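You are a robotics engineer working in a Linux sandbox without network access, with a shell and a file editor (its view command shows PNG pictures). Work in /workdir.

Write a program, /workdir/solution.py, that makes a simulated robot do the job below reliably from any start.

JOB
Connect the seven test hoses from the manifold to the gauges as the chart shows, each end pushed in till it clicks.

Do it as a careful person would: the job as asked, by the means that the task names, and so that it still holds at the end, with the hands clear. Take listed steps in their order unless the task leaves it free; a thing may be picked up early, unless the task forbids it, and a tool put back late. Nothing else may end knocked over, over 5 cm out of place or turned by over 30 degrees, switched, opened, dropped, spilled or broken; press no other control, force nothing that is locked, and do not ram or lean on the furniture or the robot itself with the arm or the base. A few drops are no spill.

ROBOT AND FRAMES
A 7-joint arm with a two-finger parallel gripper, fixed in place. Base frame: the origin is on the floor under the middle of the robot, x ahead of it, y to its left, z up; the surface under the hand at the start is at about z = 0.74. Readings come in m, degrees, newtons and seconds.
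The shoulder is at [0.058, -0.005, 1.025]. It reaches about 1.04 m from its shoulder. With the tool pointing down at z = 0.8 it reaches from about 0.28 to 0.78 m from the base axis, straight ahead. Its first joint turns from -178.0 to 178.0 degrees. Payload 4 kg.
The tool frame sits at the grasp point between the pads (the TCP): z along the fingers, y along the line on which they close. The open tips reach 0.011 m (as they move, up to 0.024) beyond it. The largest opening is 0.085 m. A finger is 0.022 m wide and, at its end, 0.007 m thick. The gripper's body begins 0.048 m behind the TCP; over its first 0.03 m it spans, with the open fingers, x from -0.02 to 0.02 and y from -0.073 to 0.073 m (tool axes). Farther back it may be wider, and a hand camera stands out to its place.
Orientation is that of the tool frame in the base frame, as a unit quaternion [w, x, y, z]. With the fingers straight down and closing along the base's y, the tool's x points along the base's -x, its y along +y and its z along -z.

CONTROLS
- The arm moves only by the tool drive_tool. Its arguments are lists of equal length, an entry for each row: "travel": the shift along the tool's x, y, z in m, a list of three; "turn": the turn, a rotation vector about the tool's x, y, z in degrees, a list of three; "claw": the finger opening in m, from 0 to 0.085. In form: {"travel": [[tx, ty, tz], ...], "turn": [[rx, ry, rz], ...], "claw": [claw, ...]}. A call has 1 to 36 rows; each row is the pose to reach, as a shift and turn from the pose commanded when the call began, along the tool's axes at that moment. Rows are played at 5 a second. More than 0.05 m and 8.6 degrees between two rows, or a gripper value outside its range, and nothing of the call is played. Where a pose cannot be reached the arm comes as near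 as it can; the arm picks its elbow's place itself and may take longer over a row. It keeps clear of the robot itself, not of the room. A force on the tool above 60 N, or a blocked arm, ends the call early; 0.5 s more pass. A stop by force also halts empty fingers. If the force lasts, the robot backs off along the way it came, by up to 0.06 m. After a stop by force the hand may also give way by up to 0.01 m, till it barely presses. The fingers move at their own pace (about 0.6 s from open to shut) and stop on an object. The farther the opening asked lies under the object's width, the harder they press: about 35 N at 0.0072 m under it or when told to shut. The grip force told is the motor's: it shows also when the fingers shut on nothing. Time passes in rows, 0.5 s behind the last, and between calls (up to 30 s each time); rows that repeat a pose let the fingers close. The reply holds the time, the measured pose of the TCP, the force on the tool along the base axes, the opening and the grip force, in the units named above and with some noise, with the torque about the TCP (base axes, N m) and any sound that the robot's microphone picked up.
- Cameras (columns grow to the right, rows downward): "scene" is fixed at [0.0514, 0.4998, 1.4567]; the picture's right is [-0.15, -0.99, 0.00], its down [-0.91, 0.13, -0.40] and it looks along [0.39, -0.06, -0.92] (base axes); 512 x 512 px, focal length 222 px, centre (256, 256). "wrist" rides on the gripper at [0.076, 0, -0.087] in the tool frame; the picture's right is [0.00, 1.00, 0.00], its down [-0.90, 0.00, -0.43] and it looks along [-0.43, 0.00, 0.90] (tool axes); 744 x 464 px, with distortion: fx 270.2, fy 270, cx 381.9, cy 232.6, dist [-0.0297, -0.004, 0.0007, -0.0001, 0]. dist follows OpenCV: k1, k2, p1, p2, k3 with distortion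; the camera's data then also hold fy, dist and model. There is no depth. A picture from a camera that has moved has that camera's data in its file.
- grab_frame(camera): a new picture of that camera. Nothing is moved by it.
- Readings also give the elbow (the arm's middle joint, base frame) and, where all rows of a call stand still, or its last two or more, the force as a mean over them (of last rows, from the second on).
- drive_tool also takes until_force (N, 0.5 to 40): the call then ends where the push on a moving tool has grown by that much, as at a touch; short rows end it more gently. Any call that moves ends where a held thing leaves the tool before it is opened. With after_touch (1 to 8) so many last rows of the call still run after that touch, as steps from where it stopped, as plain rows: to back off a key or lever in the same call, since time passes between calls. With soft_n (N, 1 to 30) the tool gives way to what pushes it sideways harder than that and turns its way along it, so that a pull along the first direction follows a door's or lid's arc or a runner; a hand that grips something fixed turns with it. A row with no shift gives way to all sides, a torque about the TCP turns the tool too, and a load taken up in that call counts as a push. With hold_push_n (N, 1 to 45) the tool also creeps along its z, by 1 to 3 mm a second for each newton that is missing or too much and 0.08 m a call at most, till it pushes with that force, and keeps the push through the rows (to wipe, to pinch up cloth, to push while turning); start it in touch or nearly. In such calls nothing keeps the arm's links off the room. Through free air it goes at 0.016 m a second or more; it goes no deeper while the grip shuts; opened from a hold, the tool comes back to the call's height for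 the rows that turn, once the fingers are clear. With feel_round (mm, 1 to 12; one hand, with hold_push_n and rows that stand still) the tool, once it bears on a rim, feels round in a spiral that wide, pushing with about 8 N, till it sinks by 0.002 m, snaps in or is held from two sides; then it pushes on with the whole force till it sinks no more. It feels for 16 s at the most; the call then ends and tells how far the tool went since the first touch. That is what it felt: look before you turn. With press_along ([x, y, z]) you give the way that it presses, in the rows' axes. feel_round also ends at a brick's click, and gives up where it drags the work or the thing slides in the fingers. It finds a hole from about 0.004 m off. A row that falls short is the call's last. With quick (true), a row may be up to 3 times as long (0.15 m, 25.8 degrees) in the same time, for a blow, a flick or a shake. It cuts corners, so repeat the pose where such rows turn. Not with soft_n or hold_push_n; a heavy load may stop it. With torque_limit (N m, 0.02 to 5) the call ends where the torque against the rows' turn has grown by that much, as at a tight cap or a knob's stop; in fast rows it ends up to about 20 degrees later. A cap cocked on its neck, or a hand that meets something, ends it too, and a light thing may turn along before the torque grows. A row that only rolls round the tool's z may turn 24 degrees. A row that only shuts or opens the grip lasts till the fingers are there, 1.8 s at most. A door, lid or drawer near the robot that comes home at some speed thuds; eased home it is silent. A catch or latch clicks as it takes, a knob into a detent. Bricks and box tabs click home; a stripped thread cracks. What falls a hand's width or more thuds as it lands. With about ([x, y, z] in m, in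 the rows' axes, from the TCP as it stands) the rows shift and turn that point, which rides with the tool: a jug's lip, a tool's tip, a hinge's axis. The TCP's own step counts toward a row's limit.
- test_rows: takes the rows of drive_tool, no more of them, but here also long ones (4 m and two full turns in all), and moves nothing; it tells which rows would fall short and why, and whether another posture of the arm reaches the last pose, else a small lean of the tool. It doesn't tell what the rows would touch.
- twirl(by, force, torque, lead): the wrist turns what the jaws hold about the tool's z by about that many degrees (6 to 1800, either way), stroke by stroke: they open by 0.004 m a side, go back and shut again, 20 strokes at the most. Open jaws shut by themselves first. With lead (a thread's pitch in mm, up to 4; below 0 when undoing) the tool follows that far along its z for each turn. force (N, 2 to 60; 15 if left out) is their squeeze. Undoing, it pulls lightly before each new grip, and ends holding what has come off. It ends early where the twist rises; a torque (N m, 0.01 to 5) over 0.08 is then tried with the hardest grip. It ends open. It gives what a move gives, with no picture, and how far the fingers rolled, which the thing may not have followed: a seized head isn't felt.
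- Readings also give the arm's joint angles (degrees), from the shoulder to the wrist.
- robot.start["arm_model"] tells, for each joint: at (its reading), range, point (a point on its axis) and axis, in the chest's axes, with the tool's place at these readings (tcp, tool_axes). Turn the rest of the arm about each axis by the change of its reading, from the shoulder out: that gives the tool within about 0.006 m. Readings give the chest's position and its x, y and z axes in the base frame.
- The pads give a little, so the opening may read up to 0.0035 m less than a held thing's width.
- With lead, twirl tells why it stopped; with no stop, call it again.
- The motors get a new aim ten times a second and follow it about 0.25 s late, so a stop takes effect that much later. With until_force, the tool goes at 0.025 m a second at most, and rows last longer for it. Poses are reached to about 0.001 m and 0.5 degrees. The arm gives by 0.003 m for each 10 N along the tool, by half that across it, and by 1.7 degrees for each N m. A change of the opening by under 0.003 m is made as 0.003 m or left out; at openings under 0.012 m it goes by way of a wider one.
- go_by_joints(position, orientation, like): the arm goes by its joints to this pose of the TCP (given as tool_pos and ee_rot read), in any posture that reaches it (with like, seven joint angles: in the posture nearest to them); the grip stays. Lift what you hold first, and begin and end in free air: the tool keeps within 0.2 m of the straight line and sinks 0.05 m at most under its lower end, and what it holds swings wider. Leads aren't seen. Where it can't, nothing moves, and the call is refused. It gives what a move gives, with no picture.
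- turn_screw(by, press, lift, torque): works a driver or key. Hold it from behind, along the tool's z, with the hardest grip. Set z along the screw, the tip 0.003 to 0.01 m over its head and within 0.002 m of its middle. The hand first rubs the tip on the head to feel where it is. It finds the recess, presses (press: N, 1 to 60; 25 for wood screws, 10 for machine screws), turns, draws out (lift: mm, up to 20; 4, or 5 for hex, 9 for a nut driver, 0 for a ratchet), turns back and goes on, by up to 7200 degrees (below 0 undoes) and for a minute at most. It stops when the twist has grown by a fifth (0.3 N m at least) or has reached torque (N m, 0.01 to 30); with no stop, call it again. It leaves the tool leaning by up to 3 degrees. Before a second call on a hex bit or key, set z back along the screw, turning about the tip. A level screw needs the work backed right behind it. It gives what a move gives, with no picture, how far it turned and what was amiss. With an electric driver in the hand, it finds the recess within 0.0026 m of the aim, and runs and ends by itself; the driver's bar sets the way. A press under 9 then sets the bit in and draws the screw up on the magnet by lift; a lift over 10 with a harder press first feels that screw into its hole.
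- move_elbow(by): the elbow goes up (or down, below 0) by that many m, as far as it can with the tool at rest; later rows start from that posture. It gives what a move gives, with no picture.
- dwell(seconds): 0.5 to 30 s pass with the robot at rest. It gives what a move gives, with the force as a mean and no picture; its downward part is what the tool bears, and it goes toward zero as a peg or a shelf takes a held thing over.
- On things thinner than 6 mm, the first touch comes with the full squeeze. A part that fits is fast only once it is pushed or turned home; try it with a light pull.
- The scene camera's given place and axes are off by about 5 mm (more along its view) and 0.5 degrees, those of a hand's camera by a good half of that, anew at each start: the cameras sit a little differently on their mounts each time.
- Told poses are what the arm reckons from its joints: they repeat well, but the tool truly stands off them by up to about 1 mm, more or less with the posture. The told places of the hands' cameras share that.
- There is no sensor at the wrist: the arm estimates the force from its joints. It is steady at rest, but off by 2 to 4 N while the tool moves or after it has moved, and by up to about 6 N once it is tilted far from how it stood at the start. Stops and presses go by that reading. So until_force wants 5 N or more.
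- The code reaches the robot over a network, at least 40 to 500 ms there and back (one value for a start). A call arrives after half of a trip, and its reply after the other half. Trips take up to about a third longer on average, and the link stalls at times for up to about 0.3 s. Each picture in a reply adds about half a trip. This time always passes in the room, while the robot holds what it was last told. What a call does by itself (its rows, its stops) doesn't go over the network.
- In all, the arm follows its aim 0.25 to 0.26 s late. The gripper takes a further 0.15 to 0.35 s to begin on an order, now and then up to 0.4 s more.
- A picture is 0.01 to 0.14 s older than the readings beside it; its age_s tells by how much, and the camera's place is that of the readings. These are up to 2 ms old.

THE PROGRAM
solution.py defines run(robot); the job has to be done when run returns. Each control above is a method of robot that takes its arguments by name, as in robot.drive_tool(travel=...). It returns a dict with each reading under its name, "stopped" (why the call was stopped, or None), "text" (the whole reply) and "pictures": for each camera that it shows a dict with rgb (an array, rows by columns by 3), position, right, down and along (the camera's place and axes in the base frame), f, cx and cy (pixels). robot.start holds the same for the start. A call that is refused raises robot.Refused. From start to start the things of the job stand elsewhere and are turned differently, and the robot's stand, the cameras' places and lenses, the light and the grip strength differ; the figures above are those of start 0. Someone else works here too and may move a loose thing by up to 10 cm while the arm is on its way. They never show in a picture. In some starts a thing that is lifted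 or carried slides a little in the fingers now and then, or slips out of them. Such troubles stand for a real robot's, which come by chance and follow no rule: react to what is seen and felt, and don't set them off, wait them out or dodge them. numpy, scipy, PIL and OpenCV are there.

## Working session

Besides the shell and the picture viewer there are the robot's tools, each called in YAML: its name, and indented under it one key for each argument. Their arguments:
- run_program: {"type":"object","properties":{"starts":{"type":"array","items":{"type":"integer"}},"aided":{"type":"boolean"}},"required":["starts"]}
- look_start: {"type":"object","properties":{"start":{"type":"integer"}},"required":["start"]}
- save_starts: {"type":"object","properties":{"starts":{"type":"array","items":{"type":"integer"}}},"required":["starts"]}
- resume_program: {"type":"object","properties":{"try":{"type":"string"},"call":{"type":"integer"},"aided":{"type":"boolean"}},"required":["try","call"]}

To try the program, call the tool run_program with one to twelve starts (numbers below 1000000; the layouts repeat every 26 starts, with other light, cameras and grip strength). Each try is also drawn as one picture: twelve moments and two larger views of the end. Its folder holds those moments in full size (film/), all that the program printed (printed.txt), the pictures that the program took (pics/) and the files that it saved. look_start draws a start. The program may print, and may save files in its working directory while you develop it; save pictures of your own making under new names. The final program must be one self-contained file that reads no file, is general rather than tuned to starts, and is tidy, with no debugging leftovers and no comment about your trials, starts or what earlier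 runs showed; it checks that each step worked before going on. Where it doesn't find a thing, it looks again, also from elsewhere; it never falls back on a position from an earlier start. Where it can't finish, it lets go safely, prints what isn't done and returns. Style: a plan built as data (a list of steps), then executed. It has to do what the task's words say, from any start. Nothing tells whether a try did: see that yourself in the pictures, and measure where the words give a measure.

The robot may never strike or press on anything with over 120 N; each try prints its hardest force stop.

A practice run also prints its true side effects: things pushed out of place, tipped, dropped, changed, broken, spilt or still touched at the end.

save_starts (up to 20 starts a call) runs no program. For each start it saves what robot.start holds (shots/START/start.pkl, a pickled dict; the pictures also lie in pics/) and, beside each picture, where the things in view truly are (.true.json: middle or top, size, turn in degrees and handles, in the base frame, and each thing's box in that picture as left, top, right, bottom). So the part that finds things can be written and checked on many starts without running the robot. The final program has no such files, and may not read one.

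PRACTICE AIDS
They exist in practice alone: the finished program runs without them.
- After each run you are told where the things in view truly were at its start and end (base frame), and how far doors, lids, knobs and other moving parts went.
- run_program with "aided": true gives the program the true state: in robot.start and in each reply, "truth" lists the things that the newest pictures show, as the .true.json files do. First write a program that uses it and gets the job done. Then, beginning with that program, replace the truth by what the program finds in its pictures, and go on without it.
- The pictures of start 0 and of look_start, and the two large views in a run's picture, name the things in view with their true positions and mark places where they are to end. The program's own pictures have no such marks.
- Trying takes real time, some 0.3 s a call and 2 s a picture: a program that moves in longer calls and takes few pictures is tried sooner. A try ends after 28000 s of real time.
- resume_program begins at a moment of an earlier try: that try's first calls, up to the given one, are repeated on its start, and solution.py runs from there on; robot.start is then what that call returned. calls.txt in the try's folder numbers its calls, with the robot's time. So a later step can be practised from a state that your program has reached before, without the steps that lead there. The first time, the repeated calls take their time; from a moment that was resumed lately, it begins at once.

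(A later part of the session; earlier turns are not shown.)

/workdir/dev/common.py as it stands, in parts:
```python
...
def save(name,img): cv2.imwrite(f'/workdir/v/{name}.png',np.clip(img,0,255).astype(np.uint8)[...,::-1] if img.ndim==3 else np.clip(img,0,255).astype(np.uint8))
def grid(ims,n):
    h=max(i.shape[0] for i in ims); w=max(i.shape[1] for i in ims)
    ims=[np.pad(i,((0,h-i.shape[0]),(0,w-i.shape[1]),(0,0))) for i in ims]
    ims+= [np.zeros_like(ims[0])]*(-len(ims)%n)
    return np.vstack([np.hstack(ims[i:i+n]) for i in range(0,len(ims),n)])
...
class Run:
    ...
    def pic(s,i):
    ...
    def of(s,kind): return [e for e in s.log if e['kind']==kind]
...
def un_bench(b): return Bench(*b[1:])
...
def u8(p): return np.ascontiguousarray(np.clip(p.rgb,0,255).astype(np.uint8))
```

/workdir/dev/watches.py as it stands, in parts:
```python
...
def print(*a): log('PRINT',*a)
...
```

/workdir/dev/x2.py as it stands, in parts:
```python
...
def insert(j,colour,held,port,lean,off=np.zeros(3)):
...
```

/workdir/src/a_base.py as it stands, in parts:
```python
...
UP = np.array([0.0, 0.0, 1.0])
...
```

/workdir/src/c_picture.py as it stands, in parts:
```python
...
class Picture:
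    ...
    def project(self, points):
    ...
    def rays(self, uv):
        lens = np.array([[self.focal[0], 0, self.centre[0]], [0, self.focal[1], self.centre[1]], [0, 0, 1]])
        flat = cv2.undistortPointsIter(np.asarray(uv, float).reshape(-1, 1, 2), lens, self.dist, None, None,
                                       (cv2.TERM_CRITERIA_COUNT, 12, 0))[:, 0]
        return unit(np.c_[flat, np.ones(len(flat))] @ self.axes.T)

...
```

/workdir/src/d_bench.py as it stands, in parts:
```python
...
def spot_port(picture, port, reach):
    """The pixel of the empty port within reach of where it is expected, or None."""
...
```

View /workdir/v/m.png

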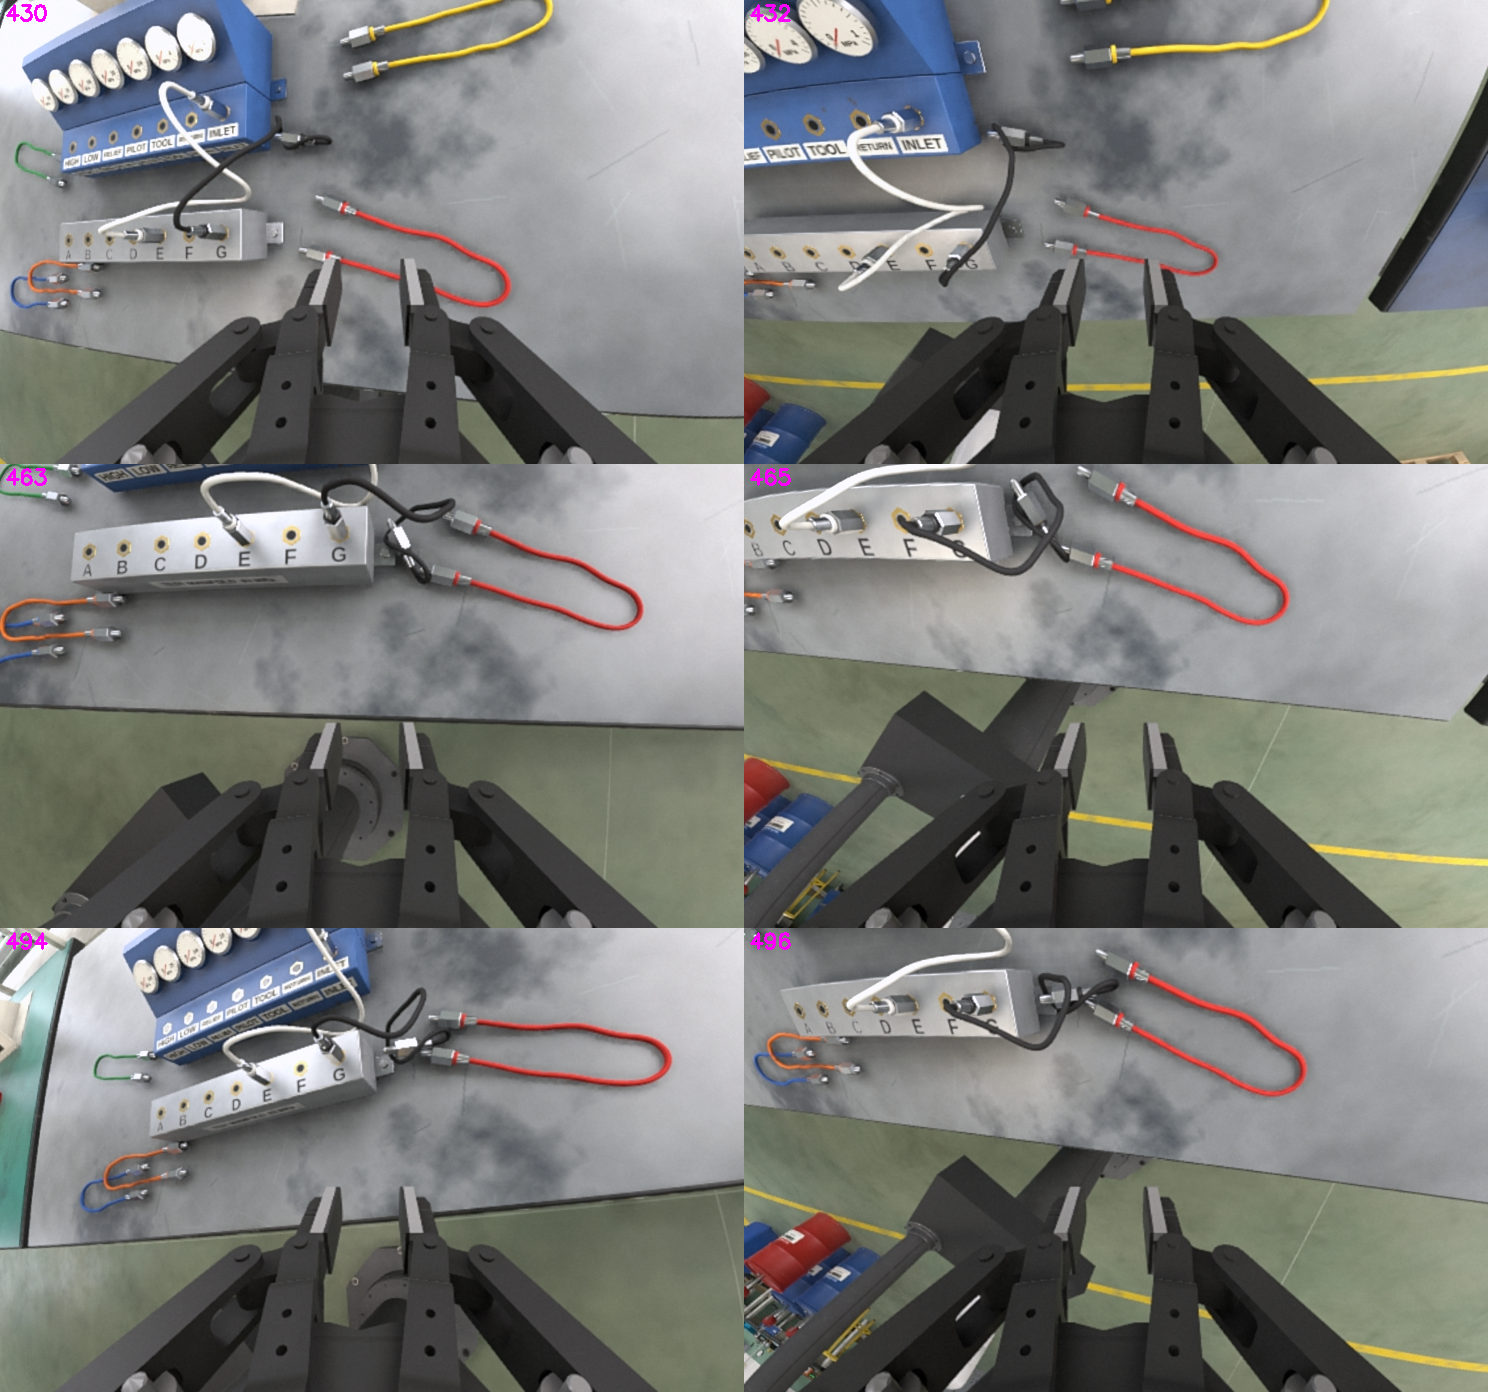

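```bash
cd /workdir; export OMP_NUM_THREADS=1 OPENBLAS_NUM_THREADS=1
cat > dev/t_hole.py <<'EOF'
import sys,glob; sys.path.insert(0,'/workdir/dev')
from common import *
ims=[]
for name in sys.argv[1:]:
  for d in sorted(glob.glob(f'/workdir/runs/{name}*')):
    R=Run(d.split('/')[-1])
    for e in R.of('state'):
        if e['at']=='enter':
            b=un_bench(e['state']['bench']); port,lean=e['args']; side=np.cross(UP,lean)
            i=min(k for k in R.meta if k>e['call']); p=R.pic(i); out=[]
            for k in sorted(range(14),key=lambda k:np.linalg.norm(b.ports[k]-b.ports[port]))[:3]:
                if k in e['state']['seated']: continue
                uv=spot_port(p,b.ports[k],0.004)
                if uv is not None:
                    r=p.rays(uv)[0]; x=p.position+r*(b.ports[k][2]-p.position[2])/r[2]-b.ports[k]
                    out.append('%s%d: %.1f %.1f'%('*' if k==port else '',k,x@lean*1000,x@side*1000))
            print(d.split('start')[-1],e['call'],port,' | '.join(out))
            u,v=p.project(b.ports[port]).round().astype(int); im=u8(p)[v-110:v+30,u-50:u+50]
            if im.shape[:2]==(140,100): ims.append(cv2.resize(im,None,fx=1.5,fy=1.5))
save('m',grid(ims[:40],10))
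EOF
python3 dev/t_hole.py 027
```

```text
0 50 4 *4: -1.0 -0.4 | 3: -0.7 -0.1
0 150 13 12: -0.4 0.2
0 205 6 5: -0.6 -0.6
0 263 12 
0 354 2 *2: -1.1 -0.8 | 1: -1.1 -0.5 | 3: -1.0 -1.0
0 500 11 
0 603 5 
0 699 10 
0 747 0 *0: -1.5 -0.2 | 1: -1.6 0.2
0 882 0 
12 84 2 *2: 0.7 -0.5 | 3: 0.9 -1.0 | 1: 0.7 -0.4
12 129 11 10: 0.9 0.2
12 263 11 
12 367 6 4: 0.1 -0.6
12 426 12 13: 0.8 -0.8
12 505 4 3: 0.1 -0.8
12 635 13 *13: 1.3 -0.4
12 746 13 
14 50 4 3: -1.2 0.3
14 96 13 12: -0.1 0.0
14 154 6 
14 219 12 11: 0.2 0.2
14 294 12 11: 0.2 0.0
14 541 12 11: -0.1 -0.0
14 785 2 
14 827 11 12: 0.5 -0.4 | 10: -0.1 0.1
14 883 5 *5: -0.1 -3.3
14 925 5 
2 50 4 3: -0.2 -0.4
2 125 13 12: -0.3 -0.5
2 170 6 *6: 0.4 -0.8
2 210 12 11: -0.1 -0.6
2 255 2 1: -0.3 -0.3
2 300 11 10: -0.1 -0.6
2 376 5 
2 439 5 
2 570 5 
2 685 10 9: 0.0 -0.7
20 50 4 3: 0.8 -0.6
20 90 13 12: 0.8 -0.4 | 11: 1.3 -1.6
20 172 6 5: -0.8 0.9
20 241 12 11: 0.7 -0.5
20 307 2 1: -0.7 -0.3
20 351 11 *11: 1.0 -1.0 | 10: 0.8 -0.8
20 403 5 
20 521 5 
20 576 5 
20 712 5 
20 843 5 
20 936 10 *10: 1.0 -1.0 | 9: 0.7 -0.8
```

View /workdir/v/m.png

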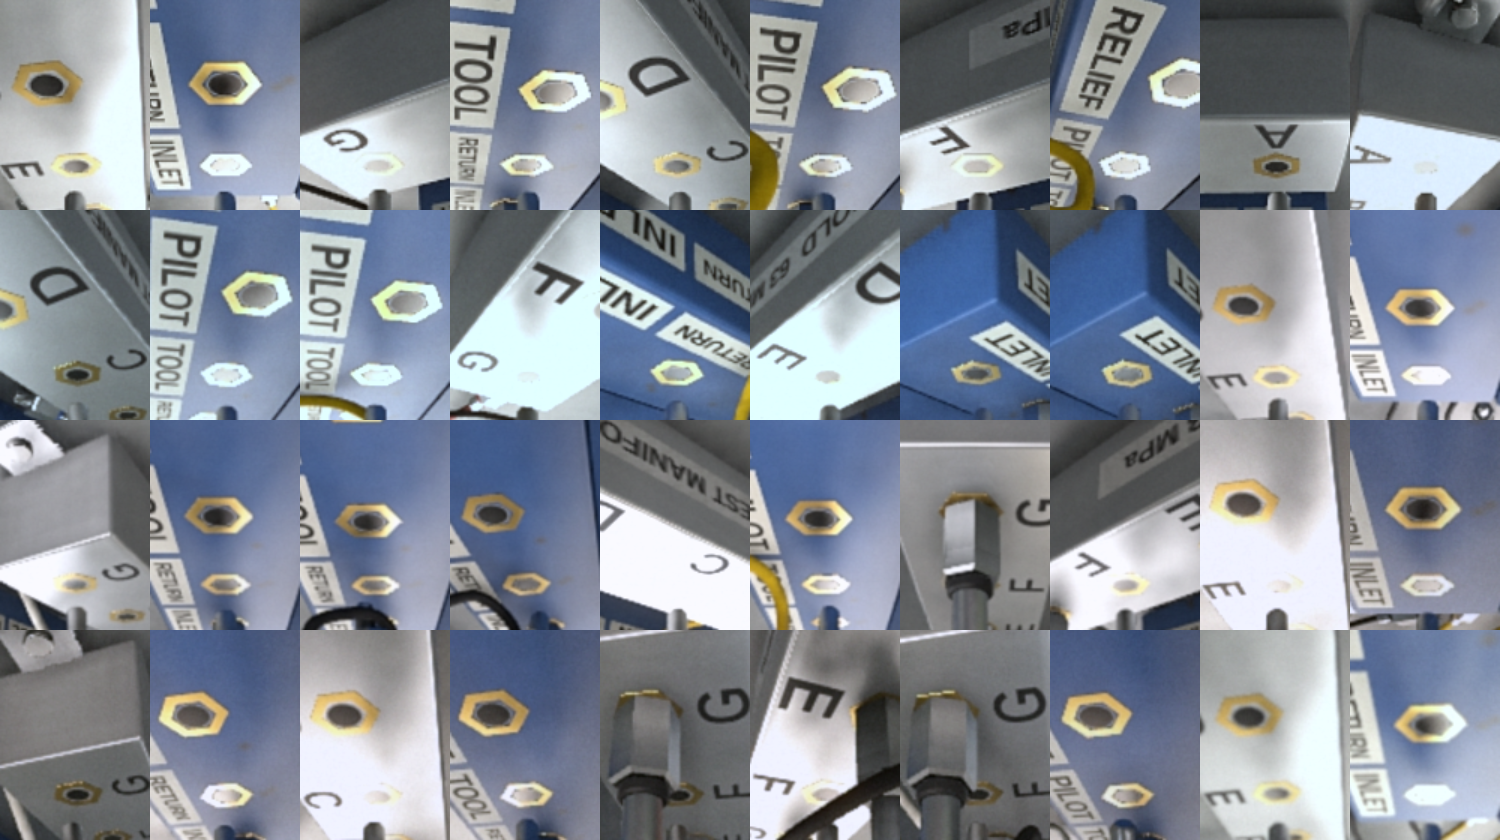

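```bash
cd /workdir && wc -l src/* dev/*.py | tail -80
```

```text
   120 src/a_base.py
   170 src/b_arm.py
    86 src/c_picture.py
   116 src/d_bench.py
   231 src/e1_hose.py
    45 src/e2_grasp.py
   125 src/f_room.py
    94 src/g_motion.py
   146 src/h_finder.py
   270 src/i_hands.py
   135 src/j_plugger.py
   111 src/k_job.py
    72 dev/common.py
    60 dev/fake.py
    15 dev/full.py
    86 dev/hooks.py
    18 dev/lab.py
    13 dev/resume17.py
    69 dev/rod.py
    16 dev/survey1.py
     8 dev/t.py
    13 dev/t_cal.py
    22 dev/t_cross.py
    11 dev/t_held.py
    18 dev/t_held2.py
    20 dev/t_hole.py
    22 dev/t_hose.py
    20 dev/t_land.py
    27 dev/t_land2.py
    31 dev/t_lean.py
    11 dev/t_peck.py
    13 dev/t_pitch.py
    56 dev/t_ports.py
    17 dev/t_push.py
    18 dev/t_replay.py
    31 dev/t_rod.py
    19 dev/t_stats.py
    24 dev/t_survey.py
    12 dev/v_black.py
    22 dev/v_hand.py
     7 dev/v_held.py
    11 dev/v_over.py
     6 dev/v_pics.py
    11 dev/v_top.py
    51 dev/watches.py
     7 dev/x1.py
   114 dev/x2.py
    13 dev/x3.py
    21 dev/x4.py
    14 dev/x5.py
    51 dev/x6.py
  2719 total
```

```bash
cd /workdir && cat src/a_base.py src/b_arm.py src/c_picture.py
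```

```text
"""Connect the seven test hoses from the manifold to the gauges as the chart shows.

The bench frame has its origin on the table under the manifold's middle port,
x along the ports from A to G, y toward the gauges and z up.
"""
from collections import namedtuple
from functools import partial
from itertools import product

import cv2
import numpy as np
from scipy import ndimage, optimize, spatial
from scipy.spatial.transform import Rotation

TABLE = 0.74
PORT_HEIGHT = 0.042
PORT_PITCH = 0.045
GAUGE_ROW = 0.13
TABLE_EDGE = -0.165
HOSE_LENGTH = 0.336
MAST = np.array([-0.053, 0.177, 1.52])
HUES = {"red": 3, "orange": 28, "yellow": 71, "green": 142, "blue": 245}

# The chart: for each hose, its manifold port and its gauge.
CHART = {"red": ("A", "RELIEF"), "blue": ("B", "HIGH"), "yellow": ("C", "TOOL"), "green": ("D", "LOW"),
         "white": ("E", "INLET"), "orange": ("F", "PILOT"), "black": ("G", "RETURN")}
PORTS = [*"ABCDEFG", "HIGH", "LOW", "RELIEF", "PILOT", "TOOL", "RETURN", "INLET"]
ENDS = {colour: [PORTS.index(name) for name in names] for colour, names in CHART.items()}

UP = np.array([0.0, 0.0, 1.0])
Pose = namedtuple("Pose", "p R")
Plug = namedtuple("Plug", "centre way score")
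Hose = namedtuple("Hose", "points seen plugs")


class Setback(Exception):
    """A step did not work out and may be tried again."""


# ---------------------------------------------------------------- geometry

def unit(v):
    v = np.asarray(v, float)
    return v / np.maximum(np.linalg.norm(v, axis=-1, keepdims=True), 1e-12)


def dot(a, b):
    return (a * b).sum(-1)


def heading(angle):
    """Level unit vectors for angles in radians."""
    return np.stack([np.cos(angle), np.sin(angle), np.zeros_like(angle)], -1)


def turn(axis, degrees):
    return Rotation.from_rotvec(np.radians(degrees) * unit(axis)).as_matrix()


def frame(z, x):
    """Axes (as columns) with the given z, and x as near as can be to the given one."""
    z = unit(z)
    x = unit(x - z * dot(x, z)[..., None])
    return np.stack([x, np.cross(z, x), np.broadcast_to(z, x.shape)], -1)


def shifted(pose, by):
    return Pose(pose.p + by, pose.R)


def between(a, b, step=0.04, degrees=8.0):
    """Poses from a (left out) to b, no farther apart than the given step and turn."""
    w = Rotation.from_matrix(a.R.T @ b.R).as_rotvec()
    n = int(np.ceil(max(np.linalg.norm(b.p - a.p) / step, np.degrees(np.linalg.norm(w)) / degrees, 0.5)))
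    return [Pose(a.p + (b.p - a.p) * k / n, a.R @ Rotation.from_rotvec(w * k / n).as_matrix())
            for k in range(1, n + 1)]


def through(start, poses, step=0.04, degrees=8.0):
    rows = []
    for pose in poses:
        rows += between(rows[-1] if rows else start, pose, step, degrees)
    return rows


def pick_out(poses, k):
    return Pose(poses.p[k], poses.R[k])


def stacked(poses):
    return Pose(np.array([pose.p for pose in poses]), np.array([pose.R for pose in poses]))


def combinations(*choices):
    """Every combination of the choices, as one flat array for each."""
    return [values.ravel() for values in np.meshgrid(*choices)]


def over(value, limit):
    return np.maximum(value - limit, 0)


def curve(start, out, end, back):
    """Points on a smooth curve that leaves start by out and arrives at end against back."""
    t = np.linspace(0, 1, 60)[:, None]
    return (1 - t) ** 3 * start + 3 * t * (1 - t) * ((1 - t) * (start + out) + t * (end + back)) + t ** 3 * end


def read_pose(reply):
    w, x, y, z = reply["ee_rot"]
    return Pose(np.array(reply["tool_pos"], float), Rotation.from_quat([x, y, z, w]).as_matrix())


def lattice(centre, ex, ey, half_x, half_y, step):
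    """A grid of points in a plane, as rows along ey and columns along ex."""
    nx, ny = round(half_x / step), round(half_y / step)
    ys, xs = np.mgrid[-ny:ny + 1, -nx:nx + 1] * step
    return centre + xs[..., None] * ex + ys[..., None] * ey


# ---------------------------------------------------------------- the arm

class Kinematics:
    """The arm's joints, for many postures at once."""

    def __init__(self, start):
        model = start["arm_model"]
        axes, origin = np.array(start["chest axes"]).T, np.array(start["chest position"])
        self.zero = np.radians(model["at"])
        self.limit = np.radians(model["range"])
        self.points = np.array(model["point"]) @ axes.T + origin
        self.axes = unit(np.array(model["axis"]) @ axes.T)
        self.tool = Pose(axes @ model["tcp"] + origin, axes @ np.array(model["tool_axes"]).T)

    def forward(self, q):
        R, t = np.broadcast_to(np.eye(3), (len(q), 3, 3)), np.zeros((len(q), 3))
        points, axes = [], []
        for i, (point, axis) in enumerate(zip(self.points, self.axes)):
            points.append(R @ point + t)
            axes.append(R @ axis)
            R = R @ Rotation.from_rotvec((q[:, i, None] - self.zero[i]) * axis).as_matrix()
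            t = points[-1] - R @ point
        return R @ self.tool.p + t, R @ self.tool.R, np.stack(points, 1), np.stack(axes, 1)

    def mast_gap(self, q):
        """How far the arm's links stay from the mast on the pedestal and from its head."""
        tcp, _, points, _ = self.forward(q)
        corners = [points[:, 1], points[:, 3], points[:, 5], tcp]
        links = np.concatenate([np.linspace(a, b, 12) for a, b in zip(corners, corners[1:])])
        pole = np.linalg.norm((links - MAST)[..., :2], axis=-1) - 0.09
        return np.minimum(pole, np.linalg.norm(links - MAST - [0.04, 0, 0], axis=-1) - 0.125).min(0)

    def solve(self, p, R, margin=4.0):
        """Elbow-up postures for tool poses, and whether they reach them within the limits.

        Toward the mast, the elbow swivels so that the arm reaches around it.
        """
        wrist = p - 0.31 * R[:, :, 2] - self.points[0]
        q = np.tile([0.0, 0.6, 0.0, 1.4, 0.0, 1.0, 0.0], (len(p), 1))
        bearing = np.arctan2(wrist[:, 1], wrist[:, 0])
        swivel = -np.clip(2 * (bearing - np.radians(80)), 0, np.radians(85))
        q[:, 0], q[:, 2] = bearing + swivel / 2, swivel
        axes = self.forward(q)[3]
        tool_z, forearm = R[:, :, 2], -axes[:, 4]
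        hinge = unit(np.cross(forearm, tool_z))
        q[:, 4] = np.arctan2(dot(np.cross(axes[:, 5], hinge), axes[:, 4]), dot(axes[:, 5], hinge))
        q[:, 5] = np.arccos(np.clip(dot(forearm, tool_z), -1, 1))
        _, now, _, axes = self.forward(q)
        q[:, 6] = np.arctan2(dot(np.cross(now[:, :, 0], R[:, :, 0]), axes[:, 6]), dot(now[:, :, 0], R[:, :, 0]))
        low, high = (self.limit + np.radians([margin, -margin])).T
        low[3] = np.radians(12 + margin)
        for k in range(24):
            q = np.clip(q, low, high)
            tcp, now, points, axes = self.forward(q)
            error = np.hstack([p - tcp, 0.3 * Rotation.from_matrix(R @ now.transpose(0, 2, 1)).as_rotvec()])
            if k == 23:
                break
            J = np.concatenate([np.cross(axes, tcp[:, None] - points), 0.3 * axes], 2)
            drift = np.zeros_like(q)
            drift[:, 2] = 0.3 * (swivel - q[:, 2]) * (k < 14)
            for _ in range(2):
                rest = error - np.einsum("nj,njk->nk", drift, J)
                gram = J.transpose(0, 2, 1) @ J + 2e-4 * np.eye(6)
                step = drift + (J @ np.linalg.solve(gram, rest[..., None]))[..., 0]
                free = ~(((q <= low) & (step < 0)) | ((q >= high) & (step > 0)))
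                J, drift = J * free[..., None], drift * free
            q = q + step * np.minimum(1, 0.4 / np.maximum(abs(step).max(1, keepdims=True), 1e-9))
        return q, (np.linalg.norm(error, axis=1) < 0.002) & (abs(q[:, 2] - swivel) < np.radians(50)) & (self.mast_gap(q) > 0)


class Arm:
    """Moves the tool through poses given in the base frame and takes pictures."""

    def __init__(self, robot):
        self.robot = robot
        self.joints = Kinematics(robot.start)
        self.reply = robot.start
        self.aim = read_pose(robot.start)
        self.claw = 0.085
        self.clicks = 0
        self.mount = np.zeros(6)
        self.balance = np.ones(3, np.float32)
        self.eyes = []
        self._note_eye(Picture(robot.start["pictures"]["wrist"]))

    @property
    def pose(self):
        return read_pose(self.reply)

    @property
    def posture(self):
        return np.radians(self.reply["joint angles"])

    @property
    def force(self):
        return np.array(self.reply.get("mean force", self.reply["wrist_force"]))

    @property
    def opening(self):
        return self.reply["opening"]

    def _note(self, reply):
        self.reply = reply
        sounds = " ".join(line for line in reply["text"].splitlines() if line.startswith("heard"))
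        self.clicks += "snap" in sounds or "click" in sounds

    def _note_eye(self, picture):
        """Keep the hand camera's told pose in the tool frame, as a median over the pictures."""
        tool = self.pose
        self.eyes.append(np.c_[tool.R.T @ picture.told.R, tool.R.T @ (picture.told.p - tool.p)])
        eye = np.median(self.eyes, 0)
        self.eye = Pose(eye[:, 3], Rotation.from_matrix(eye[:, :3]).as_matrix())

    def _rows(self, rows):
        return {"travel": [(self.aim.R.T @ (row.p - self.aim.p)).tolist() for row in rows],
                "turn": [Rotation.from_matrix(self.aim.R.T @ row.R).as_rotvec(degrees=True).tolist() for row in rows],
                "claw": [self.claw] * len(rows)}

    def move(self, *poses, claw=None, step=0.03, degrees=7.0, rest=0):
        """Go straight through the poses."""
        if claw is not None:
            self.claw = float(claw)
        rows = through(self.aim, poses or [self.aim], step, degrees)
        rows += rows[-1:] * rest
        while rows:
            part, rows = rows[:20], rows[20:]
            self._note(self.robot.drive_tool(**self._rows(part)))
            self.aim = part[-1]
            if self.reply["stopped"] or "out of reach" in self.reply["text"]:
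                self.aim = self.pose
                raise Setback("the hand was stopped or fell short")

    def lower(self, by, force, step):
        """Go straight down by so much, or till the hand meets something. Tells whether it did."""
        rows = between(self.aim, shifted(self.aim, -by * UP), max(step, by / 30))
        self._note(self.robot.drive_tool(**self._rows(rows), until_force=force))
        if "out of reach" in self.reply["text"]:
            self.aim = self.pose
            raise Setback("the hand fell short")
        self.aim = shifted(self.aim, (self.pose.p - self.aim.p) * UP) if self.reply["stopped"] else rows[-1]
        return bool(self.reply["stopped"])

    def swing(self, pose, posture):
        """Go to a pose in free air by the joints."""
        x, y, z, w = Rotation.from_matrix(pose.R).as_quat()
        try:
            self._note(self.robot.go_by_joints(position=pose.p.tolist(), orientation=[w, x, y, z],
                                               like=np.degrees(posture).tolist()))
        except self.robot.Refused:
            raise Setback("the arm found no way to a pose") from None
        self.aim = pose
        if self.reply["stopped"] or np.linalg.norm(self.pose.p - pose.p) > 0.005:
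            self.aim = self.pose
            raise Setback("the arm was stopped on its way")

    def wait(self, seconds):
        self._note(self.robot.dwell(seconds=seconds))

    def look(self, camera="wrist"):
        picture = Picture(self.robot.grab_frame(camera=camera)["pictures"][camera])
        if camera == "wrist":
            self._note_eye(picture)
            axes = picture.told.R @ self.eye.R.T
            picture.tool = Pose(picture.told.p - axes @ self.eye.p, axes)
            picture.rgb *= self.balance
            picture.remount(self.mount)
            picture.hide_fingers(self.opening)
        return picture


# ---------------------------------------------------------------- pictures

def sample(image, uv):
    """Bilinear values of an image at pixel positions of any shape."""
    flat = np.asarray(uv, np.float32).reshape(-1, 2)
    padded = np.zeros((-(-max(len(flat), 1) // 1024) * 1024, 2), np.float32)
    padded[:len(flat)] = flat
    values = cv2.remap(image, padded.reshape(-1, 1024, 2), None, cv2.INTER_LINEAR, borderValue=0)
    return values.reshape(-1, *image.shape[2:])[:len(flat)].reshape(uv.shape[:-1] + image.shape[2:])


class Picture:
    """A picture with its camera's lens and place."""

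    def __init__(self, data):
        self.rgb = np.array(data["rgb"], np.float32)
        self.focal = np.array([data["f"], data.get("fy", data["f"])])
        self.centre = np.array([data["cx"], data["cy"]])
        self.dist = np.array(data.get("dist", np.zeros(5)), float)
        axes = np.stack([data["right"], data["down"], data["along"]], 1)
        self.told = Pose(np.array(data["position"], float), Rotation.from_matrix(axes).as_matrix())
        self.position, self.axes = self.told
        self.clear = np.ones(self.rgb.shape[:2], np.float32)
        self.tool = None
        self.maps = {}

    def remount(self, error):
        """Allow for a shift and turn of the camera on its mount."""
        self.position = self.told.p + self.told.R @ error[:3]
        self.axes = self.told.R @ Rotation.from_rotvec(error[3:]).as_matrix()

    def hide_fingers(self, opening):
        """Mark the part of the picture that the gripper covers."""
        outline = np.array([(-2, 22), (9, 22), (17, 7), (17, -14), (33, -18), (64, -70), (-50, -70), (-50, -47),
                            (-7, -47), (-7, -18), (-2, -16)]) / 1000
        for side in (-1, 1):
            points = np.c_[np.full(len(outline), 0.011), side * (outline[:, 0] + opening / 2), outline[:, 1]]
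            uv = self.project(self.tool.p + points @ self.tool.R.T)
            cv2.fillPoly(self.clear, [uv.round().astype(np.int32)], 0)

    def project(self, points):
        local = ((points - self.position) @ self.axes).astype(np.float32)
        depth = np.maximum(local[..., 2], 1e-3)
        x, y = local[..., 0] / depth, local[..., 1] / depth
        k1, k2, p1, p2, k3 = self.dist.tolist()
        r2 = np.minimum(x * x + y * y, 4.0)
        scale = 1 + r2 * (k1 + r2 * (k2 + r2 * k3)) + 2 * (p1 * y + p2 * x)
        (fx, fy), (cx, cy) = self.focal.tolist(), self.centre.tolist()
        return np.stack([(x * scale + p2 * r2) * fx + cx, (y * scale + p1 * r2) * fy + cy], -1)

    def shows(self, uv):
        """Whether pixels lie in the picture and beside the fingers."""
        return sample(self.clear, uv) > 0.99

    def rays(self, uv):
        lens = np.array([[self.focal[0], 0, self.centre[0]], [0, self.focal[1], self.centre[1]], [0, 0, 1]])
        flat = cv2.undistortPointsIter(np.asarray(uv, float).reshape(-1, 1, 2), lens, self.dist, None, None,
                                       (cv2.TERM_CRITERIA_COUNT, 12, 0))[:, 0]
        return unit(np.c_[flat, np.ones(len(flat))] @ self.axes.T)

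    def tones(self):
        """Log colours, in which an edge looks the same in light and shade."""
        if "tones" not in self.maps:
            self.maps["tones"] = np.log(cv2.GaussianBlur(self.rgb, (0, 0), 0.6) + 25)
        return self.maps["tones"]

    def tint(self, colour):
        """How strongly each pixel has a hose's colour, from 0 to about 1."""
        if colour not in self.maps:
            rgb = cv2.GaussianBlur(self.rgb, (0, 0), 0.7)
            warm, green = rgb[..., 0] - rgb[..., 1], rgb[..., 1] - rgb[..., 2]
            saturation = np.hypot(warm, green) / (rgb.max(2) + 15)
            if colour in HUES:
                off = abs((np.degrees(np.arctan2(green, warm)) - HUES[colour] + 180) % 360 - 180)
                width = 13 if colour in ("red", "orange") else 24
                tint = np.clip((saturation - 0.06) / 0.33, 0, 1.2) * np.clip((width - off) / 6 + 0.5, 0, 1)
            else:
                level, pure = (rgb.min(2), 225) if colour == "white" else (255 - rgb.max(2), 215)
                ground = cv2.medianBlur(np.clip(level, 0, 255).astype(np.uint8), 31).astype(np.float32)
                ground = np.minimum(ground, cv2.morphologyEx(level, cv2.MORPH_OPEN, np.ones((9, 9))))
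                full = np.clip(pure - ground, 25, 80)
                tint = np.clip((level - ground - 3) / full, 0, 1.2) * np.clip((0.28 - saturation) / 0.1, 0, 1)
            self.maps[colour] = tint.astype(np.float32)
        return self.maps[colour]
```

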